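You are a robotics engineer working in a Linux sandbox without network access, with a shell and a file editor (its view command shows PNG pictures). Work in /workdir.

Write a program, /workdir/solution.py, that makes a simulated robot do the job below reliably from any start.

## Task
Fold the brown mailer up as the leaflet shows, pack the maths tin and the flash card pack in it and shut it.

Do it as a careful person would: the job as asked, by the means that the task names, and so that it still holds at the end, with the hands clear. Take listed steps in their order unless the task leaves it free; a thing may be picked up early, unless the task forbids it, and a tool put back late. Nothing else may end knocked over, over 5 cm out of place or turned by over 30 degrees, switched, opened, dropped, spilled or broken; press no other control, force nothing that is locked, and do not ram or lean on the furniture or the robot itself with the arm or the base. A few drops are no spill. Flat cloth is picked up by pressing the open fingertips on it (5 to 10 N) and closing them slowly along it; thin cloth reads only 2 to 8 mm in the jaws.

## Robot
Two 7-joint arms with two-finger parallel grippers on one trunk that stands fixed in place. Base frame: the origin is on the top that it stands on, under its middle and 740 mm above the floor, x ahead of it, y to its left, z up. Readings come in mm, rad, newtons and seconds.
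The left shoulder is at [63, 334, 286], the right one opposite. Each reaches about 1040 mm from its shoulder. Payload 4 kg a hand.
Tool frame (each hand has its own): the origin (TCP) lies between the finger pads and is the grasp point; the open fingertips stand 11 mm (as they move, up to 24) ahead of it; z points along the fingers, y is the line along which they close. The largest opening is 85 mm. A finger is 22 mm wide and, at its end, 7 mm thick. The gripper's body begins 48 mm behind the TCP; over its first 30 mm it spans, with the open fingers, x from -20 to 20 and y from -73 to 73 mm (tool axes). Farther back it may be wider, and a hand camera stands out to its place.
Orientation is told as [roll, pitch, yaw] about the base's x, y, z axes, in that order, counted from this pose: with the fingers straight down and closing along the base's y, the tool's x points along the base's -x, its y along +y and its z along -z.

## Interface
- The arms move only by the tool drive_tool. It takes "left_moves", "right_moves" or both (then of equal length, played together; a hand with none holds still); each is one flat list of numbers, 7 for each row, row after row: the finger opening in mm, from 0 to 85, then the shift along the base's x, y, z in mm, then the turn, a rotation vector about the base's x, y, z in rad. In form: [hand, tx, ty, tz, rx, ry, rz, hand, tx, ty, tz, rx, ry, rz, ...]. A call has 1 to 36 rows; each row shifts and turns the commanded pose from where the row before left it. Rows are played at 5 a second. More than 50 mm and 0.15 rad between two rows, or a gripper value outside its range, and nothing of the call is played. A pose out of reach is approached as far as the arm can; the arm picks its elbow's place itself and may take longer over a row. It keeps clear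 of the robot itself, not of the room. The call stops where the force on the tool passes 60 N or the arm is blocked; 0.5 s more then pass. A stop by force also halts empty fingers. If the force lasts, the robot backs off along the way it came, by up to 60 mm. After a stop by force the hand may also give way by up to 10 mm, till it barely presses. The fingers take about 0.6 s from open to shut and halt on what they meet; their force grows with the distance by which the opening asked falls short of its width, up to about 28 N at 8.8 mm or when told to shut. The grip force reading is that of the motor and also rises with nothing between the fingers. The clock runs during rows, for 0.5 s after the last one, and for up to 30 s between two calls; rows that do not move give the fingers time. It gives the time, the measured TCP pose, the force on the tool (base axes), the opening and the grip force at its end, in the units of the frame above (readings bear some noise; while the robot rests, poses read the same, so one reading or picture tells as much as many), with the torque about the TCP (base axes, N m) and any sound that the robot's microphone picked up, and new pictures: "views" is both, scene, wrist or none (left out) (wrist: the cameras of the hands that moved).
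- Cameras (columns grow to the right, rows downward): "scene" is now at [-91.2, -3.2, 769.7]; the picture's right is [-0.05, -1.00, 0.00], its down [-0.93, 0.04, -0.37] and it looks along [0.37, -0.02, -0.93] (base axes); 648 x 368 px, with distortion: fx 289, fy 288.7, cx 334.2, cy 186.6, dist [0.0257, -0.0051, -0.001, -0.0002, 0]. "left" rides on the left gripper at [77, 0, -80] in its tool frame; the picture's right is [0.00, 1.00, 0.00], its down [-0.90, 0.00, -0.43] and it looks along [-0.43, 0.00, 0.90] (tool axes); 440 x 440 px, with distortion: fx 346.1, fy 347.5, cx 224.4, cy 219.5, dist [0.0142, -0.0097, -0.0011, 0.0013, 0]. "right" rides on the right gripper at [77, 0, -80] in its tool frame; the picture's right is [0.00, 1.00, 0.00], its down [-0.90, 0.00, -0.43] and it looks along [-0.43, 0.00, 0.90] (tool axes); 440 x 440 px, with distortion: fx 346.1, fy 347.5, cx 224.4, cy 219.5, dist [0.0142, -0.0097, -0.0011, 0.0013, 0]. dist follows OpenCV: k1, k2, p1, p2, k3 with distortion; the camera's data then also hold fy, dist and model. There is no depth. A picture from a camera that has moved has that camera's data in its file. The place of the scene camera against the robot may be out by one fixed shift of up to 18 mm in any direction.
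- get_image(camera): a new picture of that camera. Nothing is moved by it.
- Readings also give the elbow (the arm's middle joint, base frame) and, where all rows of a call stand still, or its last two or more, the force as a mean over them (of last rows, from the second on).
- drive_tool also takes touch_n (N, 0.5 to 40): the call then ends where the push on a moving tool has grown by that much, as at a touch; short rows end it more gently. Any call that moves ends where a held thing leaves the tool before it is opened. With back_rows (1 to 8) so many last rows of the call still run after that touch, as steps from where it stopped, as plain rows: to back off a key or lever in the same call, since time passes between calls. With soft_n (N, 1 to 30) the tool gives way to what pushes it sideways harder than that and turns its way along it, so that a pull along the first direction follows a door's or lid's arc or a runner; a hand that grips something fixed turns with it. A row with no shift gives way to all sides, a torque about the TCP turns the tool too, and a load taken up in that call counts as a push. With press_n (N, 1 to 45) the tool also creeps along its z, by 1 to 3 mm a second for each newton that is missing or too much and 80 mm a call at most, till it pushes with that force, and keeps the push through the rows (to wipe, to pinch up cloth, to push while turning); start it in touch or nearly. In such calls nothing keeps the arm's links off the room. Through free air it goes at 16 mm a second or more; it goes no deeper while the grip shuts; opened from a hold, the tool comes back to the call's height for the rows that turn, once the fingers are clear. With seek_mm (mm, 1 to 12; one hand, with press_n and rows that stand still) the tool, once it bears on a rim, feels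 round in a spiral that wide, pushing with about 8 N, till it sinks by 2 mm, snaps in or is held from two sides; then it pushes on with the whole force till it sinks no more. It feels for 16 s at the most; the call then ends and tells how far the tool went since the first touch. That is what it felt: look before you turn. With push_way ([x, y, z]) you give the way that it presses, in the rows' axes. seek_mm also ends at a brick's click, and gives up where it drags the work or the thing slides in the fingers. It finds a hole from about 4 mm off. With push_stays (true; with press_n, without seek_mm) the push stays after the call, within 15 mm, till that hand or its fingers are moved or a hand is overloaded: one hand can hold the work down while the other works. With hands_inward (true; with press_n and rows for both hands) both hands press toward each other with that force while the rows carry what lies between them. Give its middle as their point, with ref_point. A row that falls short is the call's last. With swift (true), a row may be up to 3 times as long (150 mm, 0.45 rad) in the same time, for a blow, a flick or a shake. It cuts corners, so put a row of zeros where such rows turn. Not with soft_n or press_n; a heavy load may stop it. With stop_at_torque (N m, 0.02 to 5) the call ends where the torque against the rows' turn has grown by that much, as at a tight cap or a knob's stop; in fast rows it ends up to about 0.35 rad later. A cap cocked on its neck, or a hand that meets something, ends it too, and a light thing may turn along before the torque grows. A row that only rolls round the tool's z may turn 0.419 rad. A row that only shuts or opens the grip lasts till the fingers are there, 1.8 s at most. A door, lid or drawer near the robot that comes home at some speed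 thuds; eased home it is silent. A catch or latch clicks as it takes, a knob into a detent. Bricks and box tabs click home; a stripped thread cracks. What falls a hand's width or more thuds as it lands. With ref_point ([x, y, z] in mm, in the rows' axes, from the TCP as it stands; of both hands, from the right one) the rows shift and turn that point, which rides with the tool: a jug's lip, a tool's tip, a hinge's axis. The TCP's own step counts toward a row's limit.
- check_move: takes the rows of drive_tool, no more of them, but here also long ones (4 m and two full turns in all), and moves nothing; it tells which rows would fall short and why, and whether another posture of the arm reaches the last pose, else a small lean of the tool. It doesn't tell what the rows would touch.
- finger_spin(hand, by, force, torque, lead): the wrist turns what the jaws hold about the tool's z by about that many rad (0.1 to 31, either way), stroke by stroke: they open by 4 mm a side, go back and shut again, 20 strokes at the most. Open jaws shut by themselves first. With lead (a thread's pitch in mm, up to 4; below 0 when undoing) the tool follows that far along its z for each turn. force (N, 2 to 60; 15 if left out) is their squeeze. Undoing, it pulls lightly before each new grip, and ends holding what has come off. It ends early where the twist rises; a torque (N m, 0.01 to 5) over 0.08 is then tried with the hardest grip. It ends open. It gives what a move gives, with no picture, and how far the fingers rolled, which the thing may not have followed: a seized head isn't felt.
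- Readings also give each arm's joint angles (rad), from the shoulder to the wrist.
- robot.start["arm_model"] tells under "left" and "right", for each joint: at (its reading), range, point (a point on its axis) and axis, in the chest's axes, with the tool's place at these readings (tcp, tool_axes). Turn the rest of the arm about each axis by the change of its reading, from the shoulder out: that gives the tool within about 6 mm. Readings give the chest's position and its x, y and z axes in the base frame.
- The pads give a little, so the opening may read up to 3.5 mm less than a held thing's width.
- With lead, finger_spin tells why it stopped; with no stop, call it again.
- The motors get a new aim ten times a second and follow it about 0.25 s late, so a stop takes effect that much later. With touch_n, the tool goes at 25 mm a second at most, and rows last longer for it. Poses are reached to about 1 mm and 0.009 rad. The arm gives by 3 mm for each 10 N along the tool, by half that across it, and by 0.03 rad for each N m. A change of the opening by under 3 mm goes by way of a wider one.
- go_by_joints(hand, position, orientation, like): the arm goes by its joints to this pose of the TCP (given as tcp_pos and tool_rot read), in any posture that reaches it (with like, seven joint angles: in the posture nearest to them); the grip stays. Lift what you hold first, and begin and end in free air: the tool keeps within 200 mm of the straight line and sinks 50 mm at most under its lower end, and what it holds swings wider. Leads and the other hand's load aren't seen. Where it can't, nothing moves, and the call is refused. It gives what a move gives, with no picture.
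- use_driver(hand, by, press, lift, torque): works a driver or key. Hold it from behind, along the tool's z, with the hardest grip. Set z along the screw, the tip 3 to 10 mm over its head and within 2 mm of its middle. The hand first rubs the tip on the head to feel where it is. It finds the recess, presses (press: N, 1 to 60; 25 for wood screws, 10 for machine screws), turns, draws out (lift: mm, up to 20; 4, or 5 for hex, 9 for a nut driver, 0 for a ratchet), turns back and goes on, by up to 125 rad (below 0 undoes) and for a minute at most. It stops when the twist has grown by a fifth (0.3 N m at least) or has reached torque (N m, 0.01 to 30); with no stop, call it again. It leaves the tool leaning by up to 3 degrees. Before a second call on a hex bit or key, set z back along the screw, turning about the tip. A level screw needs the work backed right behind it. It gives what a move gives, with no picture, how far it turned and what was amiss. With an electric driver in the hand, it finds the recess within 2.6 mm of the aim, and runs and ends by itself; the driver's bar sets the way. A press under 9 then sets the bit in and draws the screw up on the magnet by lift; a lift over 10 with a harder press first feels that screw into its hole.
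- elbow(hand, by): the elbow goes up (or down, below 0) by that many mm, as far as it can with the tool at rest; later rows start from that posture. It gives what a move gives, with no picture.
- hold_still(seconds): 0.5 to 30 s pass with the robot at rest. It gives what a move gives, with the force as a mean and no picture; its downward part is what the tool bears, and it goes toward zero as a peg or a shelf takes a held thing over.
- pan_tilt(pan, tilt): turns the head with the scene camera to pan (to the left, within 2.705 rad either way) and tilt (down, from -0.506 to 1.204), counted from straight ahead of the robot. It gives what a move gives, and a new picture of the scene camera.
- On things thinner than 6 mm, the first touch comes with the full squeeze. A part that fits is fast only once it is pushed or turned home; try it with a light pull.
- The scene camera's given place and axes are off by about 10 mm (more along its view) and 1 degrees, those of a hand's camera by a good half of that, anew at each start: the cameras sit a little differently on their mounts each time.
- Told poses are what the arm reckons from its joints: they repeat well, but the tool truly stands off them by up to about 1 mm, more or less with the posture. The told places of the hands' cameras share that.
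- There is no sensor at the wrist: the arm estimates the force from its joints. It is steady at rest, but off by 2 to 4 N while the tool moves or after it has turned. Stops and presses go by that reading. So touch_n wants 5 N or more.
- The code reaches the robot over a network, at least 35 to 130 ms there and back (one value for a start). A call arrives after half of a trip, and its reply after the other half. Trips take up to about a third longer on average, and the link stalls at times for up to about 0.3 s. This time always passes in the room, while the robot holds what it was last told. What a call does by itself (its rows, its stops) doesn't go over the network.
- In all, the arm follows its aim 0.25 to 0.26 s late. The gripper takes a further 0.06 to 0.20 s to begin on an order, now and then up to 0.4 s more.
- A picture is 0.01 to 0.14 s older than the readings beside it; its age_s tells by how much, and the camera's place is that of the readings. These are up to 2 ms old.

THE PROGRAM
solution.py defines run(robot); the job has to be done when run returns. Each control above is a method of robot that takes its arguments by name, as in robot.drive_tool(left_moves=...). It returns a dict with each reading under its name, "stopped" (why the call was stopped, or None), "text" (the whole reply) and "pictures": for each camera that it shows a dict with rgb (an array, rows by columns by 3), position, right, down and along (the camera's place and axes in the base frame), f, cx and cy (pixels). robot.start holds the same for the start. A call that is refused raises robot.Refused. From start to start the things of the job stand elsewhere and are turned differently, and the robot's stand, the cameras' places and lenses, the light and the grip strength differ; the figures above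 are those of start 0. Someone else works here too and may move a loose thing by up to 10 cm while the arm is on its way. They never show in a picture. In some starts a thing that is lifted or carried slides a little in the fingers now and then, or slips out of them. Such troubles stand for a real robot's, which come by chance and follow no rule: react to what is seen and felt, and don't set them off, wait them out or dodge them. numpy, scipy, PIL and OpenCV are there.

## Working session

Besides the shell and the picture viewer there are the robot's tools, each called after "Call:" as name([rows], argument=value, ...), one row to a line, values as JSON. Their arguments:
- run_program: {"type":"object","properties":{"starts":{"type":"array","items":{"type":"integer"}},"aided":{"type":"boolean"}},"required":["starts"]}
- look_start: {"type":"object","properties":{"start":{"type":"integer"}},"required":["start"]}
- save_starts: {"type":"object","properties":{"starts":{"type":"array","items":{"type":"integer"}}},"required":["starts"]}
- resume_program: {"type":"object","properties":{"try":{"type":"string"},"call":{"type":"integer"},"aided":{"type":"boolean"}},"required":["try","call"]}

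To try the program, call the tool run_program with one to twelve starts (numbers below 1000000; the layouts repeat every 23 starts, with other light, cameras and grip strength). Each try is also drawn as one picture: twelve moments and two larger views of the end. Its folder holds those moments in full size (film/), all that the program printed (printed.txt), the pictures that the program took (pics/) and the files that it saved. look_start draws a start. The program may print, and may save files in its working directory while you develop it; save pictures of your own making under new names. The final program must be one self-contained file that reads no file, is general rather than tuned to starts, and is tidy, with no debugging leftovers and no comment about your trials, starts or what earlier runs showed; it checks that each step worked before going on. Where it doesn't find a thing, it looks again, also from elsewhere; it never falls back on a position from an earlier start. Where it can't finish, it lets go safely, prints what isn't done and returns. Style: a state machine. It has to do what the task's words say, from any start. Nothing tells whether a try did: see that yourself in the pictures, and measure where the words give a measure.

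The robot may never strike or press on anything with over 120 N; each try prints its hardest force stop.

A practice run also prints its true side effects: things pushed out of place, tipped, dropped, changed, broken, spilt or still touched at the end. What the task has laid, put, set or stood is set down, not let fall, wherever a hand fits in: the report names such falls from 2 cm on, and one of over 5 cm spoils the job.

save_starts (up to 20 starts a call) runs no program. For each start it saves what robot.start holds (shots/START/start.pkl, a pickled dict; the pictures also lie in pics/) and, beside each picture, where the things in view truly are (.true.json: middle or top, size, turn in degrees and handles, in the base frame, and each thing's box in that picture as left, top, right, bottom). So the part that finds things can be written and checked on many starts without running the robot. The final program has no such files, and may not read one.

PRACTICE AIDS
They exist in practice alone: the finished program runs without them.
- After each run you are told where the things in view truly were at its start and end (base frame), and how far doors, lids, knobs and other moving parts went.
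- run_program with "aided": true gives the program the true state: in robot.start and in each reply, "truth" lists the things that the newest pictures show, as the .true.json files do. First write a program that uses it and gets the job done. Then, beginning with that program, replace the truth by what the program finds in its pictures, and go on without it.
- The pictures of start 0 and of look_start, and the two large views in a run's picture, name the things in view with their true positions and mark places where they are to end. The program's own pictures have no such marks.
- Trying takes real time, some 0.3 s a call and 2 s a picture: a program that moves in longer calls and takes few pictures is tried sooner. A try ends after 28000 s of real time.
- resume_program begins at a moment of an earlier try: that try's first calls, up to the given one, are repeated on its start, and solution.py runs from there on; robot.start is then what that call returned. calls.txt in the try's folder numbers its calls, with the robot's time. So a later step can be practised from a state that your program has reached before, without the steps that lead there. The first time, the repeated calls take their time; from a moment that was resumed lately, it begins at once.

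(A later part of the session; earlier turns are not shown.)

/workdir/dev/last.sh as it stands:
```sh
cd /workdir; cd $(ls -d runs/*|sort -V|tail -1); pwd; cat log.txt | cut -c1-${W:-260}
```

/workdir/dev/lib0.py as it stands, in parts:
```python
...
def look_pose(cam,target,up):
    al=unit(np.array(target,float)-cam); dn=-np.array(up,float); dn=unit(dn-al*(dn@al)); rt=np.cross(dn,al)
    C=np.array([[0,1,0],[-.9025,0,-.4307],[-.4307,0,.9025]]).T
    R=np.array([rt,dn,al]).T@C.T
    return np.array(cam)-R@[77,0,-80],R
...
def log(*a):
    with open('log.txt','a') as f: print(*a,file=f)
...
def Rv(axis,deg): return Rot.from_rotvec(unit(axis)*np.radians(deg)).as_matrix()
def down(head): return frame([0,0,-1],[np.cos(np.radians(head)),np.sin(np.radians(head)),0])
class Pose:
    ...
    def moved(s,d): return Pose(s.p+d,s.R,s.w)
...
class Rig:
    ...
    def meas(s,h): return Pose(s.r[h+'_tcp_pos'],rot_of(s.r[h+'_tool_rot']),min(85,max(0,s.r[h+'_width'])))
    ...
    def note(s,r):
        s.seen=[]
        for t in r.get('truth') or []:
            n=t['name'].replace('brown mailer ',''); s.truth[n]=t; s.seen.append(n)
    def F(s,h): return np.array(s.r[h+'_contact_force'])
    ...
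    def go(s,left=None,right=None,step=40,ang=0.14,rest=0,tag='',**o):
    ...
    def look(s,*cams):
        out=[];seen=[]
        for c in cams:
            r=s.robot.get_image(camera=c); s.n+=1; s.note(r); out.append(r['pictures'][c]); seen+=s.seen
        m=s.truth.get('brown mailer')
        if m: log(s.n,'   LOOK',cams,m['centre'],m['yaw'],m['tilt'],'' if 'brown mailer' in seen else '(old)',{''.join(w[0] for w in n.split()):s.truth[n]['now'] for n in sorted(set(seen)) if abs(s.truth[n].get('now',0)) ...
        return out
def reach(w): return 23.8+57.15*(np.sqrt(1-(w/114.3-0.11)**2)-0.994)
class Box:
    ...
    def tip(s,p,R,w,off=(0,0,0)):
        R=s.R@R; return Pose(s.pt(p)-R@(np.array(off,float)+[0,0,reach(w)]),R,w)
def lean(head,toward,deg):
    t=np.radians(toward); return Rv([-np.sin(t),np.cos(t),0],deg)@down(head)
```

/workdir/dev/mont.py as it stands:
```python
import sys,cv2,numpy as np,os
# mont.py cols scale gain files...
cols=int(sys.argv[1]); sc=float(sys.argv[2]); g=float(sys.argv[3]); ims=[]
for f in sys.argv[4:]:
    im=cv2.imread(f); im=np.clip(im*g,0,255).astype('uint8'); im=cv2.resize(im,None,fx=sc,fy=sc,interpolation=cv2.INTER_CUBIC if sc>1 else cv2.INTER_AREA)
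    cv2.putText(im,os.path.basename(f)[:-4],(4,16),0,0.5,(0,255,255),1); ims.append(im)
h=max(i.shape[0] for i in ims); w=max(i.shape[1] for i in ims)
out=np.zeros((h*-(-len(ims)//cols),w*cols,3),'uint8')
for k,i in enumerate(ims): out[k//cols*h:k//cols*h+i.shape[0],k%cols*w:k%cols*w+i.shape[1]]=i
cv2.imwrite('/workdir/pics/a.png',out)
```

```bash
cd /workdir; cat dev/lib0.py > solution.py; cat >> solution.py <<'EOF'
def run(robot):
    g=Rig(robot); B=Box(330,-210,0)
    g.go(left=[Pose([400,250,300],down(-90),85),Pose([400,250,300],down(0),85)],right=[Pose([400,-200,300],down(90),85),Pose([380,-100,100],down(90),0)])
    for head,tilts in ((90,(0,-10,10,20,30,45,55)),(180,(0,10,20,30,45,55))):
        for t in tilts:
            R=lean(head,0,t); hw=7 if head==90 else 11; h=hw*abs(np.sin(np.radians(t)))
            g.go(right=[g.cmd['right'].moved([0,0,20]),B.tip([0,0,30],R,0),B.tip([0,0,h+4],R,0)])
            g.go(right=B.tip([0,0,h-4],R,0),step=3,rest=2)
            m=g.meas('right'); c=m.p+m.R@[0,0,23.8]; a=np.arccos(-m.R[2,2])
            log(head,t,'%.2f centre z %.2f  box %.2f'%(np.degrees(a),c[2],hw*np.sin(a)),m.p-g.cmd['right'].p)
    g.go(right=[g.cmd['right'].moved([0,0,100]),Pose([350,-100,200],down(90),0)])
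    p,R=look_pose([350,20,200],[350,-100,200],[-1,0,0]); g.go(left=[Pose(p+[0,100,50],R,85),Pose(p+[0,25,0],R,85)],tag='cam')
    for head,w in ((90,0),(0,0),(90,85),(90,30)):
        g.go(right=Pose([350,-100,200],down(head),w),tag='show'); g.look('left')
EOF
```

```text
(no output)
```

Call:
run_program(starts=[16])

```text
start 16: the program ran to its end; ended at 65 s after 37 calls; force stops 0; side effects: none; picture: runs/011_start16/film.png
truly, at the start (base frame, mm): brown mailer middle [171.0, 14.0, 2.0], turned 100.0 degrees; maths tin middle [202.0, -367.0, 9.0], turned -158.0 degrees; brown mailer inside top [167.0, 13.0, 3.0], turned 100.0 degrees; flash card pack middle [217.0, 353.0, 9.0], turned 176.0 degrees; brown mailer left front ear middle [290.0, -103.0, 2.0], turned to -0.0 degrees (shut 90.0, open 0.0); brown mailer left inner wall middle [207.0, -192.0, 2.0], turned to 0.0 degrees (shut 90.0, open 0.0); brown mailer left wall top middle [201.0, -159.0, 2.0], turned to 0.0 degrees (shut 90.0, open 0.0); brown mailer front wall middle [268.0, 30.0, 2.0], turned to 0.0 degrees (shut 90.0, open 0.0); brown mailer left outer wall middle [195.0, -124.0, 2.0], turned to 0.0 degrees (shut 90.0, open 0.0); brown mailer right front ear middle [244.0, 163.0, 2.0], turned to -0.0 degrees (shut 90.0, open 0.0); brown mailer right outer wall middle [147.0, 152.0, 2.0], turned to 0.0 degrees (shut 90.0, open 0.0); brown mailer right wall top middle [141.0, 186.0, 2.0], turned to 0.0 degrees (shut 90.0, open 0.0); brown mailer left back ear middle [99.0, -136.0, 2.0], turned to 0.0 degrees (shut 90.0, open 0.0); brown mailer right inner wall middle [136.0, 220.0, 2.0], turned to 0.0 degrees (shut 90.0, open 0.0)
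truly, at the end (base frame, mm): brown mailer middle [171.0, 14.0, 2.0], turned 100.0 degrees; maths tin middle [202.0, -367.0, 9.0], turned -158.0 degrees; brown mailer inside top [167.0, 13.0, 3.0], turned 100.0 degrees; flash card pack middle [217.0, 353.0, 9.0], turned 176.0 degrees; brown mailer left front ear middle [290.0, -103.0, 2.0], turned to -0.0 degrees (shut 90.0, open 0.0); brown mailer front wall middle [268.0, 30.0, 2.0], turned to 0.0 degrees (shut 90.0, open 0.0); brown mailer left outer wall middle [195.0, -124.0, 2.0], turned to 0.0 degrees (shut 90.0, open 0.0); brown mailer left wall top middle [201.0, -159.0, 2.0], turned to 0.0 degrees (shut 90.0, open 0.0); brown mailer left inner wall middle [207.0, -192.0, 2.0], turned to 0.0 degrees (shut 90.0, open 0.0); brown mailer left back ear middle [99.0, -136.0, 2.0], turned to 0.0 degrees (shut 90.0, open 0.0); brown mailer right front ear middle [244.0, 163.0, 2.0], turned to -0.0 degrees (shut 90.0, open 0.0); brown mailer back wall middle [74.0, -3.0, 2.0], turned to -0.0 degrees (shut 90.0, open 0.0); brown mailer right outer wall middle [147.0, 152.0, 2.0], turned to 0.0 degrees (shut 90.0, open 0.0); brown mailer right wall top middle [141.0, 186.0, 2.0], turned to 0.0 degrees (shut 90.0, open 0.0); brown mailer left lid wing middle [-1.0, -139.0, 2.0], turned to 0.0 degrees (shut 90.0, open 0.0); brown mailer right back ear middle [53.0, 130.0, 2.0], turned to 0.0 degrees (shut 90.0, open 0.0)
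truly, parts that move: brown mailer left front ear turns from 90 (shut) to 0 (open) degrees: -0 at the start, -0 to -0 on the way, -0 at the end; brown mailer left inner wall turns from 90 (shut) to 0 (open) degrees: 0 at the start, 0 to 0 on the way, 0 at the end; brown mailer left wall top turns from 90 (shut) to 0 (open) degrees: 0 at the start, 0 to 0 on the way, 0 at the end; brown mailer front wall turns from 90 (shut) to 0 (open) degrees: 0 at the start, 0 to 0 on the way, 0 at the end; brown mailer left outer wall turns from 90 (shut) to 0 (open) degrees: 0 at the start, 0 to 0 on the way, 0 at the end; brown mailer right front ear turns from 90 (shut) to 0 (open) degrees: -0 at the start, -0 to -0 on the way, -0 at the end; brown mailer right outer wall turns from 90 (shut) to 0 (open) degrees: 0 at the start, 0 to 0 on the way, 0 at the end; brown mailer right wall top turns from 90 (shut) to 0 (open) degrees: 0 at the start, 0 to 0 on the way, 0 at the end
```

```bash
W=330 . /workdir/dev/last.sh;python3 /workdir/dev/mont.py 2 1.6 1.8 $(ls pics/*.png | tail -n 4)
```

```text
/workdir/runs/011_start16
90 0 0.16 centre z 0.30  box 0.02 [ 0.1 -0.8  4.3]
90 -10 10.08 centre z 1.07  box 1.23 [-0.5 -0.6  3.8]
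90 10 10.03 centre z 0.96  box 1.22 [-0.1 -1.1  3.7]
90 20 20.23 centre z 1.67  box 2.42 [-0.8 -1.2  3.2]
90 30 30.42 centre z 2.18  box 3.54 [-0.1 -0.3  2.6]
90 45 45.26 centre z 3.25  box 4.97 [ 0.1 -0.7  2.2]
90 55 55.29 centre z 5.45  box 5.75 [ 0.2 -0.8  3.6]
180 0 0.13 centre z 0.40  box 0.02 [ 0.4 -0.4  4.4]
180 10 9.80 centre z 2.35  box 1.87 [ 0.1 -0.8  4.5]
180 20 20.11 centre z 4.15  box 3.78 [ 0.6 -1.2  4.4]
180 30 30.31 centre z 5.65  box 5.55 [ 0.6 -0.7  4.1]
180 45 45.49 centre z 8.02  box 7.84 [ 0.6 -0.9  4.1]
180 55 55.69 centre z 9.09  box 9.09 [ 0.1 -0.8  3.8]
29 cam t=57.0 l p [385.4 -60.9 198.6] err [ 0.4 -0.5 -1.4] 0.2d F [-3.4 -4.  -0.1] w 85.3 q [ 0.1  1.1 -0.2  1.7 -1.3  1.5 -1.9] 
30 show t=57.8 r p [ 349.5 -100.2  198.8] err [-0.5 -0.2 -1.2] 0.1d F [4.3 0.5 2.3] w 0.0 q [ 0.3  0.3 -0.5  1.9  0.2  1.   0.7] 
32 show t=60.8 r p [ 349.4 -100.3  198.5] err [-0.6 -0.3 -1.5] 0.2d F [ 6.5 -0.9  3. ] w 0.0 q [ 0.5  0.3 -0.2  1.9  0.1  0.9 -0.7] 
34 show t=63.8 r p [ 349.3 -100.2  198.5] err [-0.7 -0.2 -1.5] 0.1d F [6.5 0.8 1.9] w 85.3 q [ 0.3  0.3 -0.5  1.9  0.2  1.   0.7] 
36 show t=65.4 r p [ 349.2 -100.3  198.4] err [-0.8 -0.3 -1.6] 0.1d F [6.  0.9 2.3] w 30.5 q [ 0.3  0.3 -0.5  1.9  0.2  1.   0.7] 
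```

View /workdir/pics/a.png

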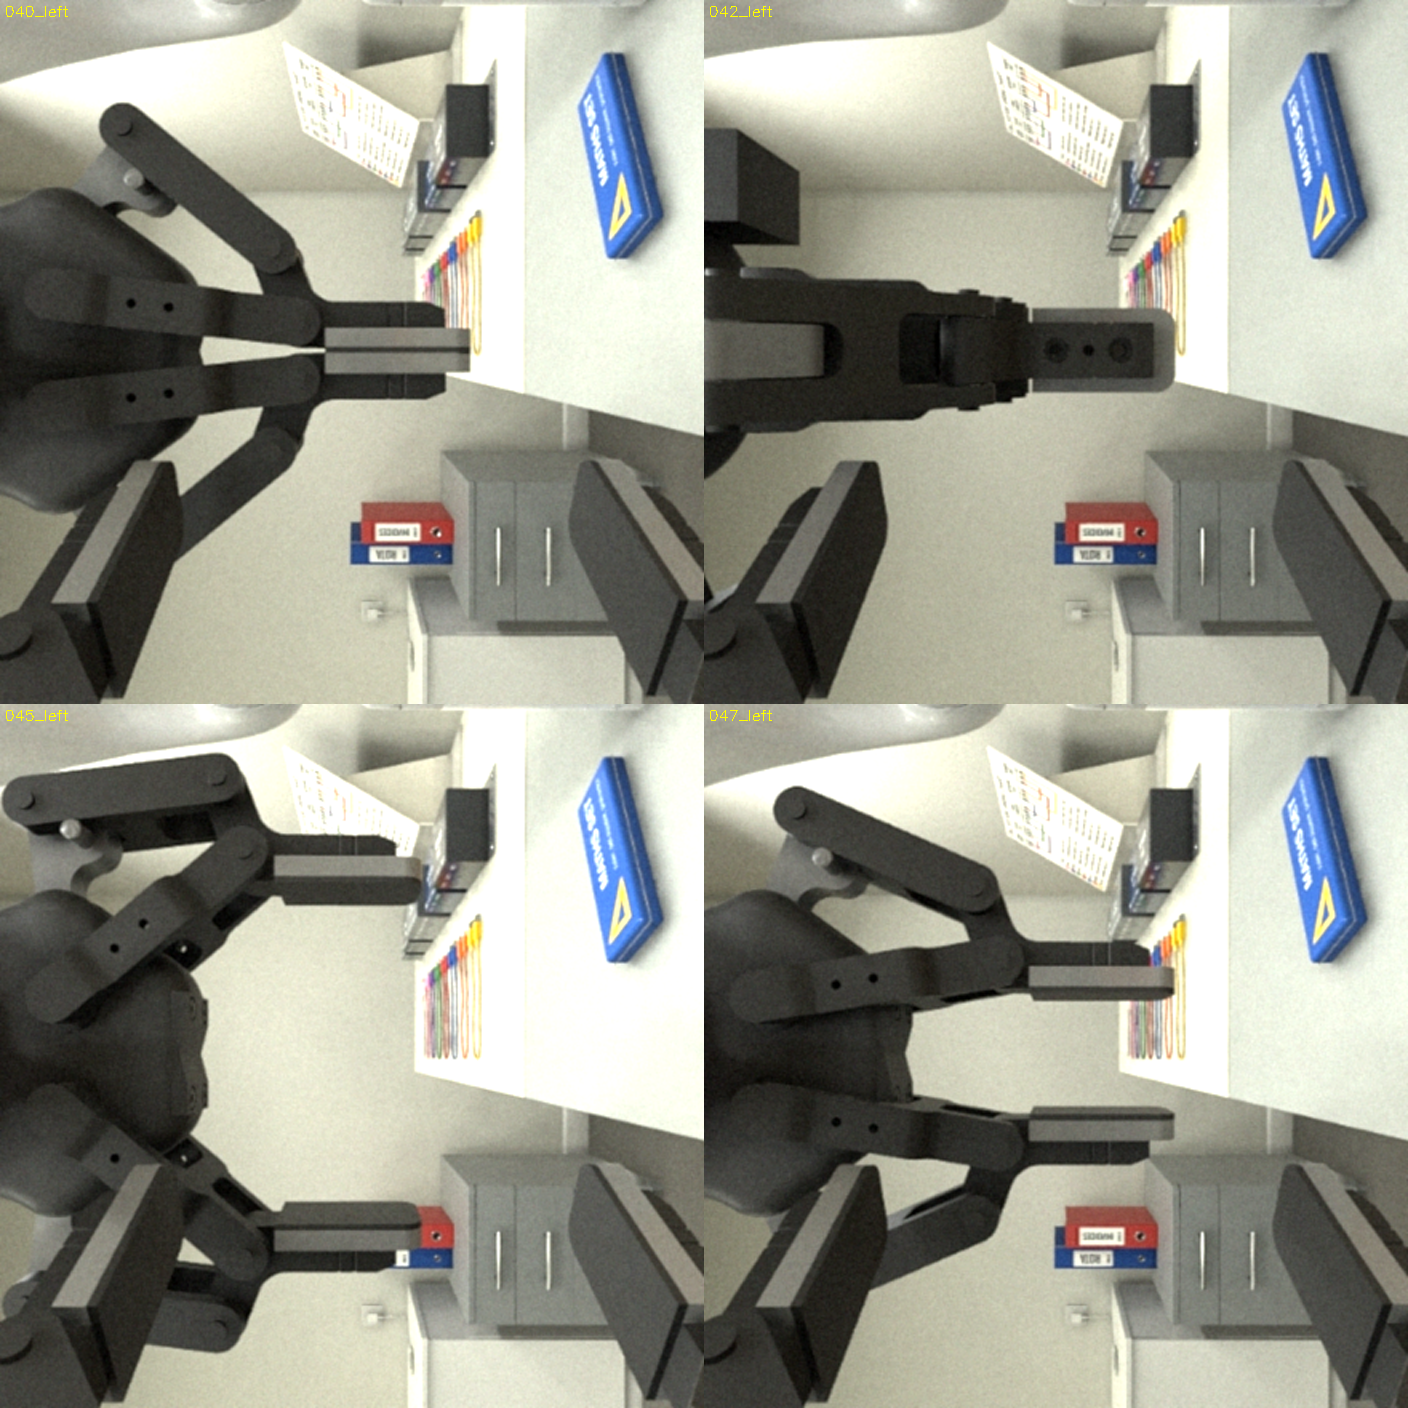

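```bash
cd /workdir; cat dev/lib0.py > solution.py; cat >> solution.py <<'EOF'
def run(robot):
    g=Rig(robot); B=Box(171,13.6,10)
    g.go(left=[Pose([400,250,300],down(-90),85),Pose([400,250,300],down(-120),85)],right=[Pose([400,-200,300],down(90),85),Pose([380,-100,100],down(90),85)])
    H=lambda z:B.tip([-15,-25,z],lean(180,150,6),0)
    g.go(left=[H(100),H(10)]); g.go(left=H(-5),step=4,rest=2,tag='hold')
    for head,w,off,tilt,r in ((90,0,(0,-7,0),0,58),(90,0,(0,-7,0),-10,58),(90,85,(0,42.5,0),3,59),(90,85,(0,42.5,0),10,59),(0,0,(-11,0,0),-4,59),(0,0,(-11,0,0),0,59),(0,0,(-11,0,0),-15,59)):
            R=lean(head,0,tilt); z1=-.3+max(0,(14 if w==0 else 7)*np.sin(np.radians(tilt)))
            def arc(h,r): return B.tip([66.5+np.sqrt(r*r-h*h),-25,z1+h],R,w,off)
            g.go(right=[arc(0,72).moved([0,0,25]),arc(0,72).moved([0,0,5])]); g.go(right=[arc(0,68),arc(0,r)],step=3,rest=1)
            o=[]
            for h in (0,1,2,3,5,8):
                g.go(right=arc(h,r)); r_=robot.get_image(camera='right'); g.note(r_)
                m=g.meas('right'); c=B.R.T@(m.p+m.R@(np.array(off)+[0,0,reach(w)])-B.o)
                o.append('%.1f,%.1f:%.1f'%(c[0],c[2],g.truth['front wall']['now']))
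            log(head,w,tilt,r,' | '.join(o),g.r['right_width'])
            g.go(right=[arc(8,75),B.tip([135,-25,30],R,0),B.tip([115,-25,20],R,0),B.tip([115,-25,4],R,0),B.tip([115,-25,4],R,0),B.tip([115,-25,30],R,0)],step=8)
EOF
```

```text
(no output)
```

Call:
run_program(starts=[16], aided=true)

```text
start 16: the program ran to its end; ended at 101 s after 108 calls; force stops 0; side effects: kit box is still touched; picture: runs/012_start16/film.png
truly, at the start (base frame, mm): brown mailer middle [171.0, 14.0, 2.0], turned 100.0 degrees; maths tin middle [202.0, -367.0, 9.0], turned -158.0 degrees; brown mailer inside top [167.0, 13.0, 3.0], turned 100.0 degrees; flash card pack middle [217.0, 353.0, 9.0], turned 176.0 degrees; brown mailer left front ear middle [290.0, -103.0, 2.0], turned to -0.0 degrees (shut 90.0, open 0.0); brown mailer left inner wall middle [207.0, -192.0, 2.0], turned to 0.0 degrees (shut 90.0, open 0.0); brown mailer left wall top middle [201.0, -159.0, 2.0], turned to 0.0 degrees (shut 90.0, open 0.0); brown mailer front wall middle [268.0, 30.0, 2.0], turned to 0.0 degrees (shut 90.0, open 0.0); brown mailer left outer wall middle [195.0, -124.0, 2.0], turned to 0.0 degrees (shut 90.0, open 0.0); brown mailer right front ear middle [244.0, 163.0, 2.0], turned to -0.0 degrees (shut 90.0, open 0.0); brown mailer right outer wall middle [147.0, 152.0, 2.0], turned to 0.0 degrees (shut 90.0, open 0.0); brown mailer right wall top middle [141.0, 186.0, 2.0], turned to 0.0 degrees (shut 90.0, open 0.0); brown mailer left back ear middle [99.0, -136.0, 2.0], turned to 0.0 degrees (shut 90.0, open 0.0); brown mailer right inner wall middle [136.0, 220.0, 2.0], turned to 0.0 degrees (shut 90.0, open 0.0)
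truly, at the end (base frame, mm): brown mailer middle [171.0, 13.0, 2.0], turned 100.0 degrees; maths tin middle [202.0, -367.0, 9.0], turned -158.0 degrees; flash card pack middle [217.0, 353.0, 9.0], turned 176.0 degrees; brown mailer front wall middle [267.0, 29.0, 2.0], turned to 0.6 degrees (shut 90.0, open 0.0); brown mailer back wall middle [74.0, -4.0, 2.0], turned to 0.0 degrees (shut 90.0, open 0.0); brown mailer left outer wall middle [195.0, -125.0, 2.0], turned to 0.0 degrees (shut 90.0, open 0.0); brown mailer left front ear middle [289.0, -104.0, 2.0], turned to 0.0 degrees (shut 90.0, open 0.0); brown mailer left back ear middle [98.0, -136.0, 2.0], turned to 0.0 degrees (shut 90.0, open 0.0); brown mailer left wall top middle [201.0, -159.0, 2.0], turned to -0.0 degrees (shut 90.0, open 0.0); brown mailer right outer wall middle [147.0, 151.0, 2.0], turned to 0.0 degrees (shut 90.0, open 0.0); brown mailer right front ear middle [243.0, 162.0, 2.0], turned to -0.0 degrees (shut 90.0, open 0.0); brown mailer lid middle [-21.0, -20.0, 2.0], turned to -0.0 degrees (shut 90.0, open 0.0); brown mailer right back ear middle [53.0, 129.0, 2.0], turned to 0.0 degrees (shut 90.0, open 0.0); brown mailer left inner wall middle [206.0, -193.0, 2.0], turned to -0.0 degrees (shut 90.0, open 0.0); brown mailer right wall top middle [141.0, 185.0, 2.0], turned to -0.0 degrees (shut 90.0, open 0.0); brown mailer left lid wing middle [-2.0, -139.0, 2.0], turned to 0.0 degrees (shut 90.0, open 0.0)
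truly, parts that move: brown mailer left front ear turns from 90 (shut) to 0 (open) degrees: -0 at the start, -0 to -0 on the way, 0 at the end; brown mailer left inner wall turns from 90 (shut) to 0 (open) degrees: 0 at the start, 0 to 0 on the way, -0 at the end; brown mailer left wall top turns from 90 (shut) to 0 (open) degrees: 0 at the start, 0 to 0 on the way, -0 at the end; brown mailer front wall turns from 90 (shut) to 0 (open) degrees: 0 at the start, 0 to 7.8 on the way, 0.6 at the end; brown mailer left outer wall turns from 90 (shut) to 0 (open) degrees: 0 at the start, 0 to 0 on the way, 0 at the end; brown mailer right front ear turns from 90 (shut) to 0 (open) degrees: -0 at the start, -0 to -0 on the way, -0 at the end; brown mailer right outer wall turns from 90 (shut) to 0 (open) degrees: 0 at the start, 0 to 0 on the way, 0 at the end; brown mailer right wall top turns from 90 (shut) to 0 (open) degrees: 0 at the start, 0 to 0 on the way, -0 at the end
```

```bash
W=330 . /workdir/dev/last.sh
```

```text
/workdir/runs/012_start16
3 hold t=9.2 l p [157.1 -14.1  27.2] err [-1.1 -1.3  8.5] 0.5d F [-1.8  1.9 21.3] w 0.0 q [ 1.1  0.6 -0.4  2.2  0.9  0.4  0.8] 
90 0 0 58 128.0,0.8:-0.0 | 128.0,1.0:0.1 | 128.0,1.8:1.1 | 128.0,2.9:2.0 | 127.7,4.7:3.8 | 127.3,7.3:6.3 0.0
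90 0 -10 58 128.1,0.5:0.9 | 128.1,0.5:0.9 | 128.2,2.2:2.2 | 128.1,3.3:3.3 | 127.9,4.6:4.6 | 127.5,8.1:7.8 0.0
90 85 3 59 129.1,1.0:0.5 | 129.0,2.2:1.7 | 128.9,2.2:1.8 | 128.8,3.2:2.7 | 128.5,5.2:4.5 | 128.3,6.9:6.1 85.3
90 85 10 59 128.5,1.6:1.0 | 128.4,2.7:2.0 | 128.5,3.7:2.9 | 128.2,4.6:3.8 | 128.0,6.6:5.6 | 127.9,8.8:7.6 85.3
0 0 -4 59 129.5,0.6:0.0 | 129.4,1.2:0.6 | 129.4,1.7:1.1 | 129.3,3.4:2.6 | 129.1,4.9:3.9 | 128.8,8.1:6.7 0.0
0 0 0 59 129.3,0.6:-0.0 | 129.4,0.7:0.1 | 129.2,1.6:1.0 | 129.3,2.6:1.9 | 129.1,4.6:3.5 | 129.0,7.1:5.9 0.0
59  t=94.4 r p [309.5  12.4  26.2] err [6.2 0.9 0.7] 0.2d F [ 6.2  2.1 -0.8] w 0.0 q [ 0.6  0.8 -0.7  2.1  1.4  0.7 -2.1] 
   >> ['right hand out of reach, approached as far as the arm can: row 5 (row 5: the arm would meet the other arm; short by 3.0 mm and 0.0 rad)']
60  t=95.1 r p [309.6  12.4  26.2] err [6.3 0.9 0.7] 0.2d F [ 5.9  2.3 -0.8] w 0.0 q [ 0.6  0.8 -0.7  2.1  1.4  0.7 -2.1] 
   >> ['right hand out of reach, approached as far as the arm can: row 1 (row 1: the arm would meet the other arm; short by 6.0 mm and 0.0 rad)']
61  t=95.9 r p [309.6  12.4  26.2] err [ 6.3  0.9 -0.3] 0.2d F [ 6.   2.3 -0.6] w 0.0 q [ 0.6  0.8 -0.7  2.1  1.4  0.7 -2.1] 
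   >> ['right hand out of reach, approached as far as the arm can: row 1 (row 1: the arm would meet the other arm; short by 6.0 mm and 0.0 rad)']
62  t=96.7 r p [309.6  12.4  26.2] err [ 6.3  0.9 -1.3] 0.2d F [ 6.4  2.5 -0.8] w 0.0 q [ 0.6  0.8 -0.7  2.1  1.4  0.7 -2.1] 
   >> ['right hand out of reach, approached as far as the arm can: row 1 (row 1: the arm would meet the other arm; short by 6.0 mm and 0.0 rad)']
63  t=97.5 r p [309.6  12.4  26.2] err [ 6.3  0.9 -2.3] 0.2d F [ 6.3  2.5 -0.9] w 0.0 q [ 0.6  0.8 -0.7  2.1  1.4  0.7 -2.1] 
   >> ['right hand out of reach, approached as far as the arm can: row 1 (row 1: the arm would meet the other arm; short by 7.0 mm and 0.0 rad)']
64  t=98.3 r p [309.6  12.4  26.2] err [ 6.5  0.9 -4.3] 0.2d F [ 6.3  1.6 -0.7] w 0.0 q [ 0.6  0.8 -0.7  2.1  1.4  0.7 -2.1] 
   >> ['right hand out of reach, approached as far as the arm can: row 1 (row 1: the arm would meet the other arm; short by 8.0 mm and 0.0 rad)']
65  t=99.2 r p [309.6  12.4  26.2] err [ 6.8  0.9 -7.3] 0.2d F [ 6.6  2.2 -0.3] w 0.0 q [ 0.6  0.8 -0.7  2.1  1.4  0.7 -2.1] 
   >> ['right hand out of reach, approached as far as the arm can: row 1 (row 1: the arm would meet the other arm; short by 10.0 mm and 0.0 rad)']
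0 0 -15 59 131.8,0.4:0.6 | 131.8,0.4:0.6 | 131.8,0.4:0.6 | 131.8,0.4:0.6 | 131.8,0.4:0.6 | 131.8,0.4:0.6 0.0
66  t=100.8 r p [312.1  13.   41.5] err [ 29.6   5.1 -11.5] 0.2d F [5.2 2.4 2.6] w 0.0 q [ 0.6  0.8 -0.8  2.1  1.3  0.7 -2.1] 
   >> ['right hand out of reach, approached as far as the arm can: row 5 (row 5: the arm would meet the other arm; short by 6.0 mm and 0.0 rad)']
```

```bash
cd /workdir; cat dev/lib0.py > solution.py; cat >> solution.py <<'EOF'
def run(robot):
    g=Rig(robot); B=Box(171,13.6,10)
    g.go(left=[Pose([400,250,300],down(-90),85),Pose([400,250,300],down(-120),85)],right=[Pose([400,-200,300],down(90),85),Pose([380,-100,100],down(90),85)])
    H=lambda z:B.tip([-25,-25,z],lean(180,150,6),0)
    g.go(left=[H(100),H(10)]); g.go(left=H(-7),step=4,rest=2,tag='hold')
    def show(tag):
        g.note(robot.get_image(camera='right'))
        m=g.meas('right'); c=B.R.T@(m.p+m.R@(np.array(off)+[0,0,reach(w)])-B.o)
        log(tag,c,'err',B.R.T@(m.p-g.cmd['right'].p),'F',B.R.T@g.F('right'),'FL',g.F('left'),g.r['left_ft_torque'],g.truth['front wall']['now'],g.truth['brown mailer']['tilt']); return g.truth['front wall']['now']
    for head,w,off,tilt,r in ((90,85,(0,42.5,0),8,57),(0,0,(-11,0,0),0,56)):
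            R=lean(head,0,tilt); z1=-.3+max(0,(14 if w==0 else 7)*np.sin(np.radians(tilt)))
            def arc(a,r,dz=0): a=np.radians(a); return B.tip([66.5+r*np.cos(a),-25,z1+dz+r*np.sin(a)],R,w,off)
            g.go(right=[arc(0,72).moved([0,0,25]),arc(0,72).moved([0,0,5])]); g.go(right=[arc(0,68),arc(0,r)],step=3,rest=1)
            for a in range(0,44,4):
                g.go(right=arc(a,r),step=3,rest=2); n=show(a)
                if n<a-8: break
            g.go(right=[arc(a,75),arc(a,75,30)],step=8); show('free')
            if n>25: break
    w=0; off=(0,-7,0); R=lean(90,0,30); z1=0
    g.go(right=[arc(40,110),arc(10,90,5),arc(0,75,7)])
    for A in (60,90,110,130,150):
        g.go(right=[arc(a,50,7) for a in np.linspace(0,A,8)],step=6,rest=3); show(A)
        g.go(right=[arc(a,50,7) for a in np.linspace(A,0,8)]+[arc(0,75,7)],step=10,rest=3); show('free')
    robot.hold_still(seconds=10); show('10s')
    robot.hold_still(seconds=30); show('40s')
EOF
```

```text
(no output)
```

Call:
run_program(starts=[16], aided=true)

```text
start 16: the program ran to its end; ended at 139 s after 62 calls; force stops 0; side effects: kit box is still touched; picture: runs/013_start16/film.png
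truly, at the start (base frame, mm): brown mailer middle [171.0, 14.0, 2.0], turned 100.0 degrees; maths tin middle [202.0, -367.0, 9.0], turned -158.0 degrees; brown mailer inside top [167.0, 13.0, 3.0], turned 100.0 degrees; flash card pack middle [217.0, 353.0, 9.0], turned 176.0 degrees; brown mailer left front ear middle [290.0, -103.0, 2.0], turned to -0.0 degrees (shut 90.0, open 0.0); brown mailer left inner wall middle [207.0, -192.0, 2.0], turned to 0.0 degrees (shut 90.0, open 0.0); brown mailer left wall top middle [201.0, -159.0, 2.0], turned to 0.0 degrees (shut 90.0, open 0.0); brown mailer front wall middle [268.0, 30.0, 2.0], turned to 0.0 degrees (shut 90.0, open 0.0); brown mailer left outer wall middle [195.0, -124.0, 2.0], turned to 0.0 degrees (shut 90.0, open 0.0); brown mailer right front ear middle [244.0, 163.0, 2.0], turned to -0.0 degrees (shut 90.0, open 0.0); brown mailer right outer wall middle [147.0, 152.0, 2.0], turned to 0.0 degrees (shut 90.0, open 0.0); brown mailer right wall top middle [141.0, 186.0, 2.0], turned to 0.0 degrees (shut 90.0, open 0.0); brown mailer left back ear middle [99.0, -136.0, 2.0], turned to 0.0 degrees (shut 90.0, open 0.0); brown mailer right inner wall middle [136.0, 220.0, 2.0], turned to 0.0 degrees (shut 90.0, open 0.0)
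truly, at the end (base frame, mm): brown mailer middle [169.0, 12.0, 2.0], turned 100.0 degrees; maths tin middle [202.0, -367.0, 9.0], turned -158.0 degrees; flash card pack middle [217.0, 353.0, 9.0], turned 176.0 degrees; brown mailer front wall middle [266.0, 28.0, 2.0], turned to 0.1 degrees (shut 90.0, open 0.0); brown mailer back wall middle [73.0, -5.0, 2.0], turned to 0.0 degrees (shut 90.0, open 0.0); brown mailer left outer wall middle [193.0, -126.0, 2.0], turned to 0.0 degrees (shut 90.0, open 0.0); brown mailer left front ear middle [288.0, -105.0, 2.0], turned to 0.0 degrees (shut 90.0, open 0.0); brown mailer left back ear middle [97.0, -137.0, 2.0], turned to 0.0 degrees (shut 90.0, open 0.0); brown mailer left wall top middle [199.0, -160.0, 2.0], turned to -0.0 degrees (shut 90.0, open 0.0); brown mailer right outer wall middle [146.0, 150.0, 2.0], turned to 0.0 degrees (shut 90.0, open 0.0); brown mailer lid middle [-22.0, -21.0, 2.0], turned to -0.0 degrees (shut 90.0, open 0.0); brown mailer right front ear middle [242.0, 161.0, 2.0], turned to -0.0 degrees (shut 90.0, open 0.0); brown mailer right back ear middle [51.0, 128.0, 2.0], turned to 0.0 degrees (shut 90.0, open 0.0); brown mailer left inner wall middle [205.0, -194.0, 2.0], turned to -0.0 degrees (shut 90.0, open 0.0); brown mailer left lid wing middle [-3.0, -140.0, 2.0], turned to 0.0 degrees (shut 90.0, open 0.0); brown mailer right wall top middle [140.0, 184.0, 2.0], turned to -0.0 degrees (shut 90.0, open 0.0)
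truly, parts that move: brown mailer left front ear turns from 90 (shut) to 0 (open) degrees: -0 at the start, -0 to -0 on the way, 0 at the end; brown mailer left inner wall turns from 90 (shut) to 0 (open) degrees: 0 at the start, 0 to 0 on the way, -0 at the end; brown mailer left wall top turns from 90 (shut) to 0 (open) degrees: 0 at the start, 0 to 0 on the way, -0 at the end; brown mailer front wall turns from 90 (shut) to 0 (open) degrees: 0 at the start, 0 to 15.6 on the way, 0.1 at the end; brown mailer left outer wall turns from 90 (shut) to 0 (open) degrees: 0 at the start, 0 to 0 on the way, 0 at the end; brown mailer right front ear turns from 90 (shut) to 0 (open) degrees: -0 at the start, -0 to -0 on the way, -0 at the end; brown mailer right outer wall turns from 90 (shut) to 0 (open) degrees: 0 at the start, 0 to 0 on the way, 0 at the end; brown mailer right wall top turns from 90 (shut) to 0 (open) degrees: 0 at the start, 0 to 0 on the way, -0 at the end
```

```bash
W=200 . /workdir/dev/last.sh
```

```text
/workdir/runs/013_start16
3 hold t=10.2 l p [149.7 -14.4  27.1] err [ 1.3  0.1 10.4] 0.2d F [ 1.4  3.8 28.1] w 0.0 q [ 1.1  0.6 -0.4  2.2  0.9  0.4  0.7] 
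0 [128.3 -25.6   1.5] err [ 4.7 -0.5  0.6] F [11.2 -0.5  2.5] FL [ 1.1  3.4 28. ] [0.36, 0.14, 0.02] 0.5 0
4 [128.1 -25.6   5.1] err [ 4.7 -0.5  0.3] F [11.5  0.   2.4] FL [ 1.   3.4 27.9] [0.35, 0.13, 0.0] 4.0 0
8 [127.4 -25.6   9.1] err [ 4.4 -0.5  0.3] F [13.3 -0.5  2.5] FL [ 0.9  3.5 27.9] [0.31, 0.16, 0.02] 7.4 0
12 [126.7 -25.6  12.4] err [ 4.3 -0.5 -0.2] F [ 9.8 -0.2  2.3] FL [ 0.5  3.4 28.2] [0.3, 0.16, 0.02] 10.6 0
16 [125.5 -25.9  16.1] err [ 4.2 -0.7 -0.4] F [9.8 1.1 2.7] FL [ 0.4  3.1 27.9] [0.3, 0.18, 0.03] 13.6 0
20 [120.6 -25.2  20.2] err [ 0.6 -0.2  0.1] F [ 3.3 -1.3  1.7] FL [ 0.4  3.2 27.8] [0.28, 0.17, 0.02] 0.1 0
free [137.4 -25.7  56.9] err [ 0.5 -0.7  0.7] F [4.7 0.1 3.7] FL [ 0.2  3.2 27.9] [0.27, 0.15, 0.03] 0.1 0
0 [128.5 -24.4   0.5] err [5.8 0.4 0.9] F [14.2 -0.1  3.1] FL [ 0.1  3.1 27.8] [0.26, 0.11, 0.02] 0.0 0
4 [128.5 -24.6   3.7] err [5.9 0.3 0.2] F [15.   1.  -0.1] FL [ 0.   3.  27.8] [0.26, 0.1, 0.02] 2.9 0
8 [127.8 -24.6   7.5] err [5.6 0.3 0.1] F [13.7 -0.8  0.3] FL [-0.4  2.7 27.8] [0.27, 0.11, 0.03] 6.3 0
12 [127.4 -24.6  10.5] err [ 5.8  0.3 -0.7] F [14.2  1.4 -0.7] FL [-0.5  2.7 27.8] [0.26, 0.13, 0.04] 9.3 0
16 [126.6 -24.7  14.3] err [ 5.9  0.2 -0.7] F [16.7  1.2 -0.2] FL [-0.9  2.8 27.7] [0.22, 0.13, 0.05] 12.4 0
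20 [125.1 -24.8  18.5] err [ 5.7  0.1 -0.2] F [15.2 -0.2 -0.8] FL [-1.3  2.4 27.9] [0.23, 0.17, 0.05] 15.6 0
24 [118.6 -24.5  22.1] err [ 1.   0.5 -0.4] F [ 4.7 -0.4  2.5] FL [-1.7  2.4 27.8] [0.23, 0.14, 0.05] 0.1 0
free [136.  -24.6  60.5] err [0.9 0.4 0.3] F [8.1 0.3 1.6] FL [-1.5  2.4 27.9] [0.22, 0.15, 0.04] 0.1 0
60 [ 93.1 -24.7  50.1] err [ 1.6  0.2 -0.3] F [4.4 0.7 3.2] FL [-2.   2.4 27.8] [0.24, 0.1, 0.04] 0.1 0
free [143.  -25.1   6.7] err [ 1.5 -0.1 -0.4] F [2.5 0.1 4.5] FL [-1.9  2.5 27.7] [0.23, 0.12, 0.03] 0.1 0
90 [ 68.5 -25.   56.4] err [ 2.1 -0.1 -0.7] F [ 5.1 -0.2  3.2] FL [-1.8  2.7 27.7] [0.17, 0.11, 0.02] 0.1 0
free [143.  -25.1   6.4] err [ 1.5 -0.1 -0.7] F [5.3 1.  4.3] FL [-1.8  2.4 27.5] [0.2, 0.09, 0.01] 0.1 0
110 [ 50.9 -25.3  54. ] err [ 1.6 -0.4 -0.1] F [4.3 1.1 3.2] FL [-1.7  2.2 27.8] [0.23, 0.08, 0.01] 0.1 0
free [143.6 -25.7   6.2] err [ 2.2 -0.8 -0.9] F [ 3.5 -0.4  5.5] FL [-1.9  2.1 27.5] [0.21, 0.06, 0.01] 0.1 0
130 [ 36.3 -24.9  44.6] err [ 2.  -0.  -0.8] F [ 3.9 -0.3  3.2] FL [-1.9  2.1 27.2] [0.2, 0.05, 0.0] 0.1 0
free [143.3 -24.8   6.2] err [ 1.9  0.1 -0.9] F [3.1 1.7 2.5] FL [-1.9  2.2 27.3] [0.18, 0.05, -0.01] 0.1 0
150 [ 24.9 -25.1  31.2] err [ 1.7 -0.1 -0.9] F [3.1 0.4 5.4] FL [-1.9  1.9 27.3] [0.22, 0.05, -0.01] 0.1 0
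free [144.2 -25.3   6.2] err [ 2.8 -0.4 -0.9] F [ 3.4 -0.7  3.1] FL [-1.8  2.  27.3] [0.19, 0.07, 0.01] 0.1 0
10s [144.2 -25.3   6.2] err [ 2.8 -0.4 -0.9] F [ 3.4 -0.7  3.1] FL [-1.8  2.  27.3] [0.19, 0.07, 0.01] 0.1 0
40s [144.2 -25.3   6.2] err [ 2.8 -0.4 -0.9] F [ 3.4 -0.7  3.1] FL [-1.8  2.  27.3] [0.19, 0.07, 0.01] 0.1 0
```

```bash
cd /workdir; cat dev/lib0.py > solution.py; cat >> solution.py <<'EOF'
def run(robot):
    g=Rig(robot); B=Box(171,13.6,10)
    g.go(left=[Pose([400,250,300],down(-90),85),Pose([400,250,300],down(-120),85)],right=[Pose([400,-200,300],down(90),85),Pose([380,-100,100],down(10),85)])
    H=lambda z:B.tip([-25,0,z],lean(180,150,6),0)
    g.go(left=[H(100),H(10)]); g.go(left=H(-7),step=4,rest=2,tag='hold')
    def show(tag):
        g.note(robot.get_image(camera='right'))
        m=g.meas('right')
        log(tag,'err',B.R.T@(m.p-g.cmd['right'].p),'F',B.R.T@g.F('right'),g.truth['front wall']['now'],g.truth['brown mailer']['tilt'],g.truth['brown mailer']['centre']); return g.truth['front wall']['now']
    w=60
    def P(f,u,z,yaw,roll,ln,d=0):
        R=Rv([0,0,1],yaw)@Rv([0,1,0],ln)@Rv([1,0,0],roll)@down(0)
        return B.tip([66.5+u,f*33.5,z],R,w,(-11,-f*33.5,-d))
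    g.go(right=[P(1,72,30,4,-1,0),P(1,72,5,4,-1,0)]); g.go(right=[P(1,68,-.5,4,-1,0),P(1,58,-.5,4,-1,0)],step=3,rest=1); show('push')
    g.go(right=P(1,57.5,8,4,6,0),step=2,ang=.03); show('lift')
    g.go(right=[P(1,57.5,8,0,6,0),P(-1,57.5,8,-4,6,0,7)],step=2,ang=.03); show('swap')
    for a,ln,r in ((12,15,58),(17,30,59),(25,35,60),(35,35,60)):
        g.go(right=P(-1,r*np.cos(np.radians(a)),r*np.sin(np.radians(a)),-4 if a<20 else 0,6 if a<20 else 0,ln,7),step=3,ang=.06); n=show(a)
    if n<15: return
    def arc(a,r): a=np.radians(a); return P(1,r*np.cos(a),r*np.sin(a)+1.5,0,0,35)
    for A in (45,70,90,110,130,150):
        g.go(right=[arc(a,52) for a in np.linspace(30 if A==45 else 15,A,8)],step=6,rest=3); show(A)
        g.go(right=[arc(a,52) for a in np.linspace(A,15,8)],step=6,rest=3); show('free')
    robot.hold_still(seconds=10); show('10s')
    robot.hold_still(seconds=30); show('40s')
EOF
```

```text
(no output)
```

Call:
run_program(starts=[16], aided=true)

```text
start 16: the program ran to its end; ended at 120 s after 46 calls; force stops 0; side effects: kit box is still touched; kit box front is still touched; picture: runs/014_start16/film.png
truly, at the start (base frame, mm): brown mailer middle [171.0, 14.0, 2.0], turned 100.0 degrees; maths tin middle [202.0, -367.0, 9.0], turned -158.0 degrees; brown mailer inside top [167.0, 13.0, 3.0], turned 100.0 degrees; flash card pack middle [217.0, 353.0, 9.0], turned 176.0 degrees; brown mailer left front ear middle [290.0, -103.0, 2.0], turned to -0.0 degrees (shut 90.0, open 0.0); brown mailer left inner wall middle [207.0, -192.0, 2.0], turned to 0.0 degrees (shut 90.0, open 0.0); brown mailer left wall top middle [201.0, -159.0, 2.0], turned to 0.0 degrees (shut 90.0, open 0.0); brown mailer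 front wall middle [268.0, 30.0, 2.0], turned to 0.0 degrees (shut 90.0, open 0.0); brown mailer left outer wall middle [195.0, -124.0, 2.0], turned to 0.0 degrees (shut 90.0, open 0.0); brown mailer right front ear middle [244.0, 163.0, 2.0], turned to -0.0 degrees (shut 90.0, open 0.0); brown mailer right outer wall middle [147.0, 152.0, 2.0], turned to 0.0 degrees (shut 90.0, open 0.0); brown mailer right wall top middle [141.0, 186.0, 2.0], turned to 0.0 degrees (shut 90.0, open 0.0); brown mailer left back ear middle [99.0, -136.0, 2.0], turned to 0.0 degrees (shut 90.0, open 0.0); brown mailer right inner wall middle [136.0, 220.0, 2.0], turned to 0.0 degrees (shut 90.0, open 0.0)
truly, at the end (base frame, mm): brown mailer middle [164.0, 11.0, 2.0], turned 100.0 degrees; maths tin middle [202.0, -367.0, 9.0], turned -158.0 degrees; flash card pack middle [217.0, 353.0, 9.0], turned 176.0 degrees; brown mailer front wall middle [224.0, 21.0, 32.0], turned to 100.4 degrees (shut 90.0, open 0.0); brown mailer back wall middle [67.0, -5.0, 2.0], turned to 0.0 degrees (shut 90.0, open 0.0); brown mailer right front ear middle [204.0, 155.0, 32.0], turned to -6.2 degrees (shut 90.0, open 0.0); brown mailer left front ear middle [250.0, -111.0, 32.0], turned to -6.2 degrees (shut 90.0, open 0.0); brown mailer right outer wall middle [140.0, 149.0, 2.0], turned to 0.0 degrees (shut 90.0, open 0.0); brown mailer left outer wall middle [187.0, -127.0, 2.0], turned to 0.0 degrees (shut 90.0, open 0.0); brown mailer right back ear middle [46.0, 128.0, 2.0], turned to 0.0 degrees (shut 90.0, open 0.0); brown mailer left back ear middle [91.0, -138.0, 2.0], turned to 0.0 degrees (shut 90.0, open 0.0); brown mailer lid middle [-28.0, -22.0, 2.0], turned to -0.0 degrees (shut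 90.0, open 0.0); brown mailer right wall top middle [134.0, 184.0, 2.0], turned to -0.0 degrees (shut 90.0, open 0.0); brown mailer left wall top middle [193.0, -161.0, 2.0], turned to -0.0 degrees (shut 90.0, open 0.0); brown mailer right inner wall middle [128.0, 217.0, 2.0], turned to -0.0 degrees (shut 90.0, open 0.0); brown mailer left inner wall middle [199.0, -195.0, 2.0], turned to -0.0 degrees (shut 90.0, open 0.0)
truly, parts that move: brown mailer left front ear turns from 90 (shut) to 0 (open) degrees: -0 at the start, -19.7 to -0 on the way, -6.2 at the end; brown mailer left inner wall turns from 90 (shut) to 0 (open) degrees: 0 at the start, 0 to 0 on the way, -0 at the end; brown mailer left wall top turns from 90 (shut) to 0 (open) degrees: 0 at the start, 0 to 0 on the way, -0 at the end; brown mailer front wall turns from 90 (shut) to 0 (open) degrees: 0 at the start, 0 to 144 on the way, 100.4 at the end; brown mailer left outer wall turns from 90 (shut) to 0 (open) degrees: 0 at the start, 0 to 0 on the way, 0 at the end; brown mailer right front ear turns from 90 (shut) to 0 (open) degrees: -0 at the start, -19.7 to -0 on the way, -6.2 at the end; brown mailer right outer wall turns from 90 (shut) to 0 (open) degrees: 0 at the start, 0 to 0 on the way, 0 at the end; brown mailer right wall top turns from 90 (shut) to 0 (open) degrees: 0 at the start, 0 to 0 on the way, -0 at the end
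```

```bash
W=200 . /workdir/dev/last.sh
```

```text
/workdir/runs/014_start16
3 hold t=10.8 l p [144.9   9.2  27.3] err [ 0.9 -0.9 10.6] 0.4d F [ 0.2  4.  29.9] w 0.0 q [ 1.1  0.6 -0.3  2.3  0.9  0.3  0.7] 
push err [ 4.6 -0.7  1.1] F [13.   1.3  2.4] -0.0 0 [171.0, 14.0, 2.0]
lift err [ 4.3 -0.4  0. ] F [13.   0.7  0.9] 6.5 0 [171.0, 13.0, 2.0]
swap err [ 4.3 -0.2  0.2] F [14.  -0.5 -0.5] 7.1 0 [171.0, 13.0, 2.0]
12 err [ 4.5 -0.7  1. ] F [14.4  0.3  4.4] 11.1 0 [171.0, 13.0, 2.0]
17 err [ 3.6 -0.9  0.1] F [10.8 -0.7  3.3] 15.2 0 [171.0, 13.0, 2.0]
25 err [ 3.6 -1.5  0.1] F [11.7 -1.5  1. ] 22.6 0 [170.0, 13.0, 2.0]
35 err [ 4.7 -1.2 -0.4] F [12.8 -1.5  0.8] 31.6 0 [170.0, 13.0, 2.0]
45 err [ 3.5 -0.9  0.1] F [12.3 -0.9  2.6] 44.5 0 [170.0, 13.0, 2.0]
free err [ 0.6 -0.8  0.6] F [7.  0.3 3.1] 23.2 0 [170.0, 13.0, 2.0]
70 err [ 1.6 -0.7 -0. ] F [ 9.5  0.2 -0.8] 68.8 0 [170.0, 13.0, 2.0]
free err [-0.1 -0.5  0.2] F [ 6.3 -1.9  3.2] 33.7 0 [170.0, 13.0, 2.0]
90 err [ 1.5 -0.4  0.2] F [ 9.7 -0.1  2.3] 89.0 0 [170.0, 13.0, 2.0]
free err [ 0.1 -0.1  0.8] F [ 7.6 -0.2  4.5] 44.8 0 [170.0, 13.0, 2.0]
110 err [ 2.2 -0.1  1.5] F [8.6 0.9 5.5] 108.0 0 [170.0, 13.0, 2.0]
free err [ 0.4 -0.4  0.1] F [6.3 1.  5.1] 55.8 0 [170.0, 13.0, 2.0]
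130 err [1.6 0.3 2.4] F [ 9.2 -0.7  7.8] 127.9 0 [170.0, 13.0, 2.0]
free err [ 0.6 -0.   0.4] F [ 7.5 -1.2  4.1] 66.9 0 [170.0, 13.0, 2.0]
150 err [2.9 0.4 5.3] F [12.9 -1.9 16.5] 144.0 0 [170.0, 13.0, 2.0]
23  t=78.4 r p [241.2  25.3  61.4] err [-64.4 -12.   37.2] 0.2d F [8.1 2.8 4. ] w 59.7 q [ 0.6  0.9 -0.4  1.6 -0.1  1.2 -0.7] stopped in row 9 (right hand): the held thing left the tool; the commanded
free err [0. 0. 0.] F [8.5 1.4 4. ] 100.5 0 [164.0, 11.0, 2.0]
10s err [0. 0. 0.] F [8.5 1.4 4. ] 100.5 0 [164.0, 11.0, 2.0]
40s err [0. 0. 0.] F [8.5 1.4 4. ] 100.4 0 [164.0, 11.0, 2.0]
```

```bash
cd /workdir; python3 - <<'EOF'
s=open('solution.py').read()
s=s[:s.index("    for A in (45,70")]+'''
    g.go(right=[arc(a,52) for a in np.linspace(30,100,8)],step=6); show(100)
    g.go(left=[H(20),B.tip([-25,70,20],lean(180,120,10),0),B.tip([-25,70,-3],lean(180,120,10),0)],step=10,tag='h') if 0 else 0
    def top(u,z,ln=25): return B.tip([u,0,z],lean(0,0,ln),w,(11,0,0))
    g.go(right=[arc(120,50),top(50,35),top(45,22)],step=6,rest=2); show(150)
    for z,t in ((12,0),(8,0),(8,20),(6,0)):
        g.go(right=[top(45,22),top(40,z)],step=6,rest=2); show(z)
        if t: robot.hold_still(seconds=t)
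        g.go(right=[top(45,22),top(55,40),top(75,45),top(110,45)],step=8); show('free'); g.look('scene')
        g.go(right=[top(75,45),top(55,40)],step=8)
    g.go(right=[top(75,45),top(110,45),top(110,100)],step=8); g.go(left=[H(100),Pose([300,300,300],down(-90),0)])
    G=lambda z,w:B.tip([67,-80,z],down(90),w)
    g.go(right=[G(100,50),G(35,50),G(35,0)],rest=3,tag='pinch'); g.look('scene')
    p=g.cmd['right']
    for dz in (150,0):
        q=Pose([330,-20,p.p[2]+dz],Rv([0,0,1],45)@p.R,0)
        g.go(right=[q],step=15,ang=.08,tag='out'); g.look('scene')
        q=q.moved([-140,0,0]); g.go(right=[q],step=15,tag='in'); g.look('scene')
        q=Pose(q.p,Rv([0,0,1],80)@p.R,0); g.go(right=[q],ang=.05,tag='through'); g.look('scene','right')
        g.go(right=q.moved([140,0,0]),step=15)
'''
open('solution.py','w').write(s)
EOF
```

```text
(no output)
```

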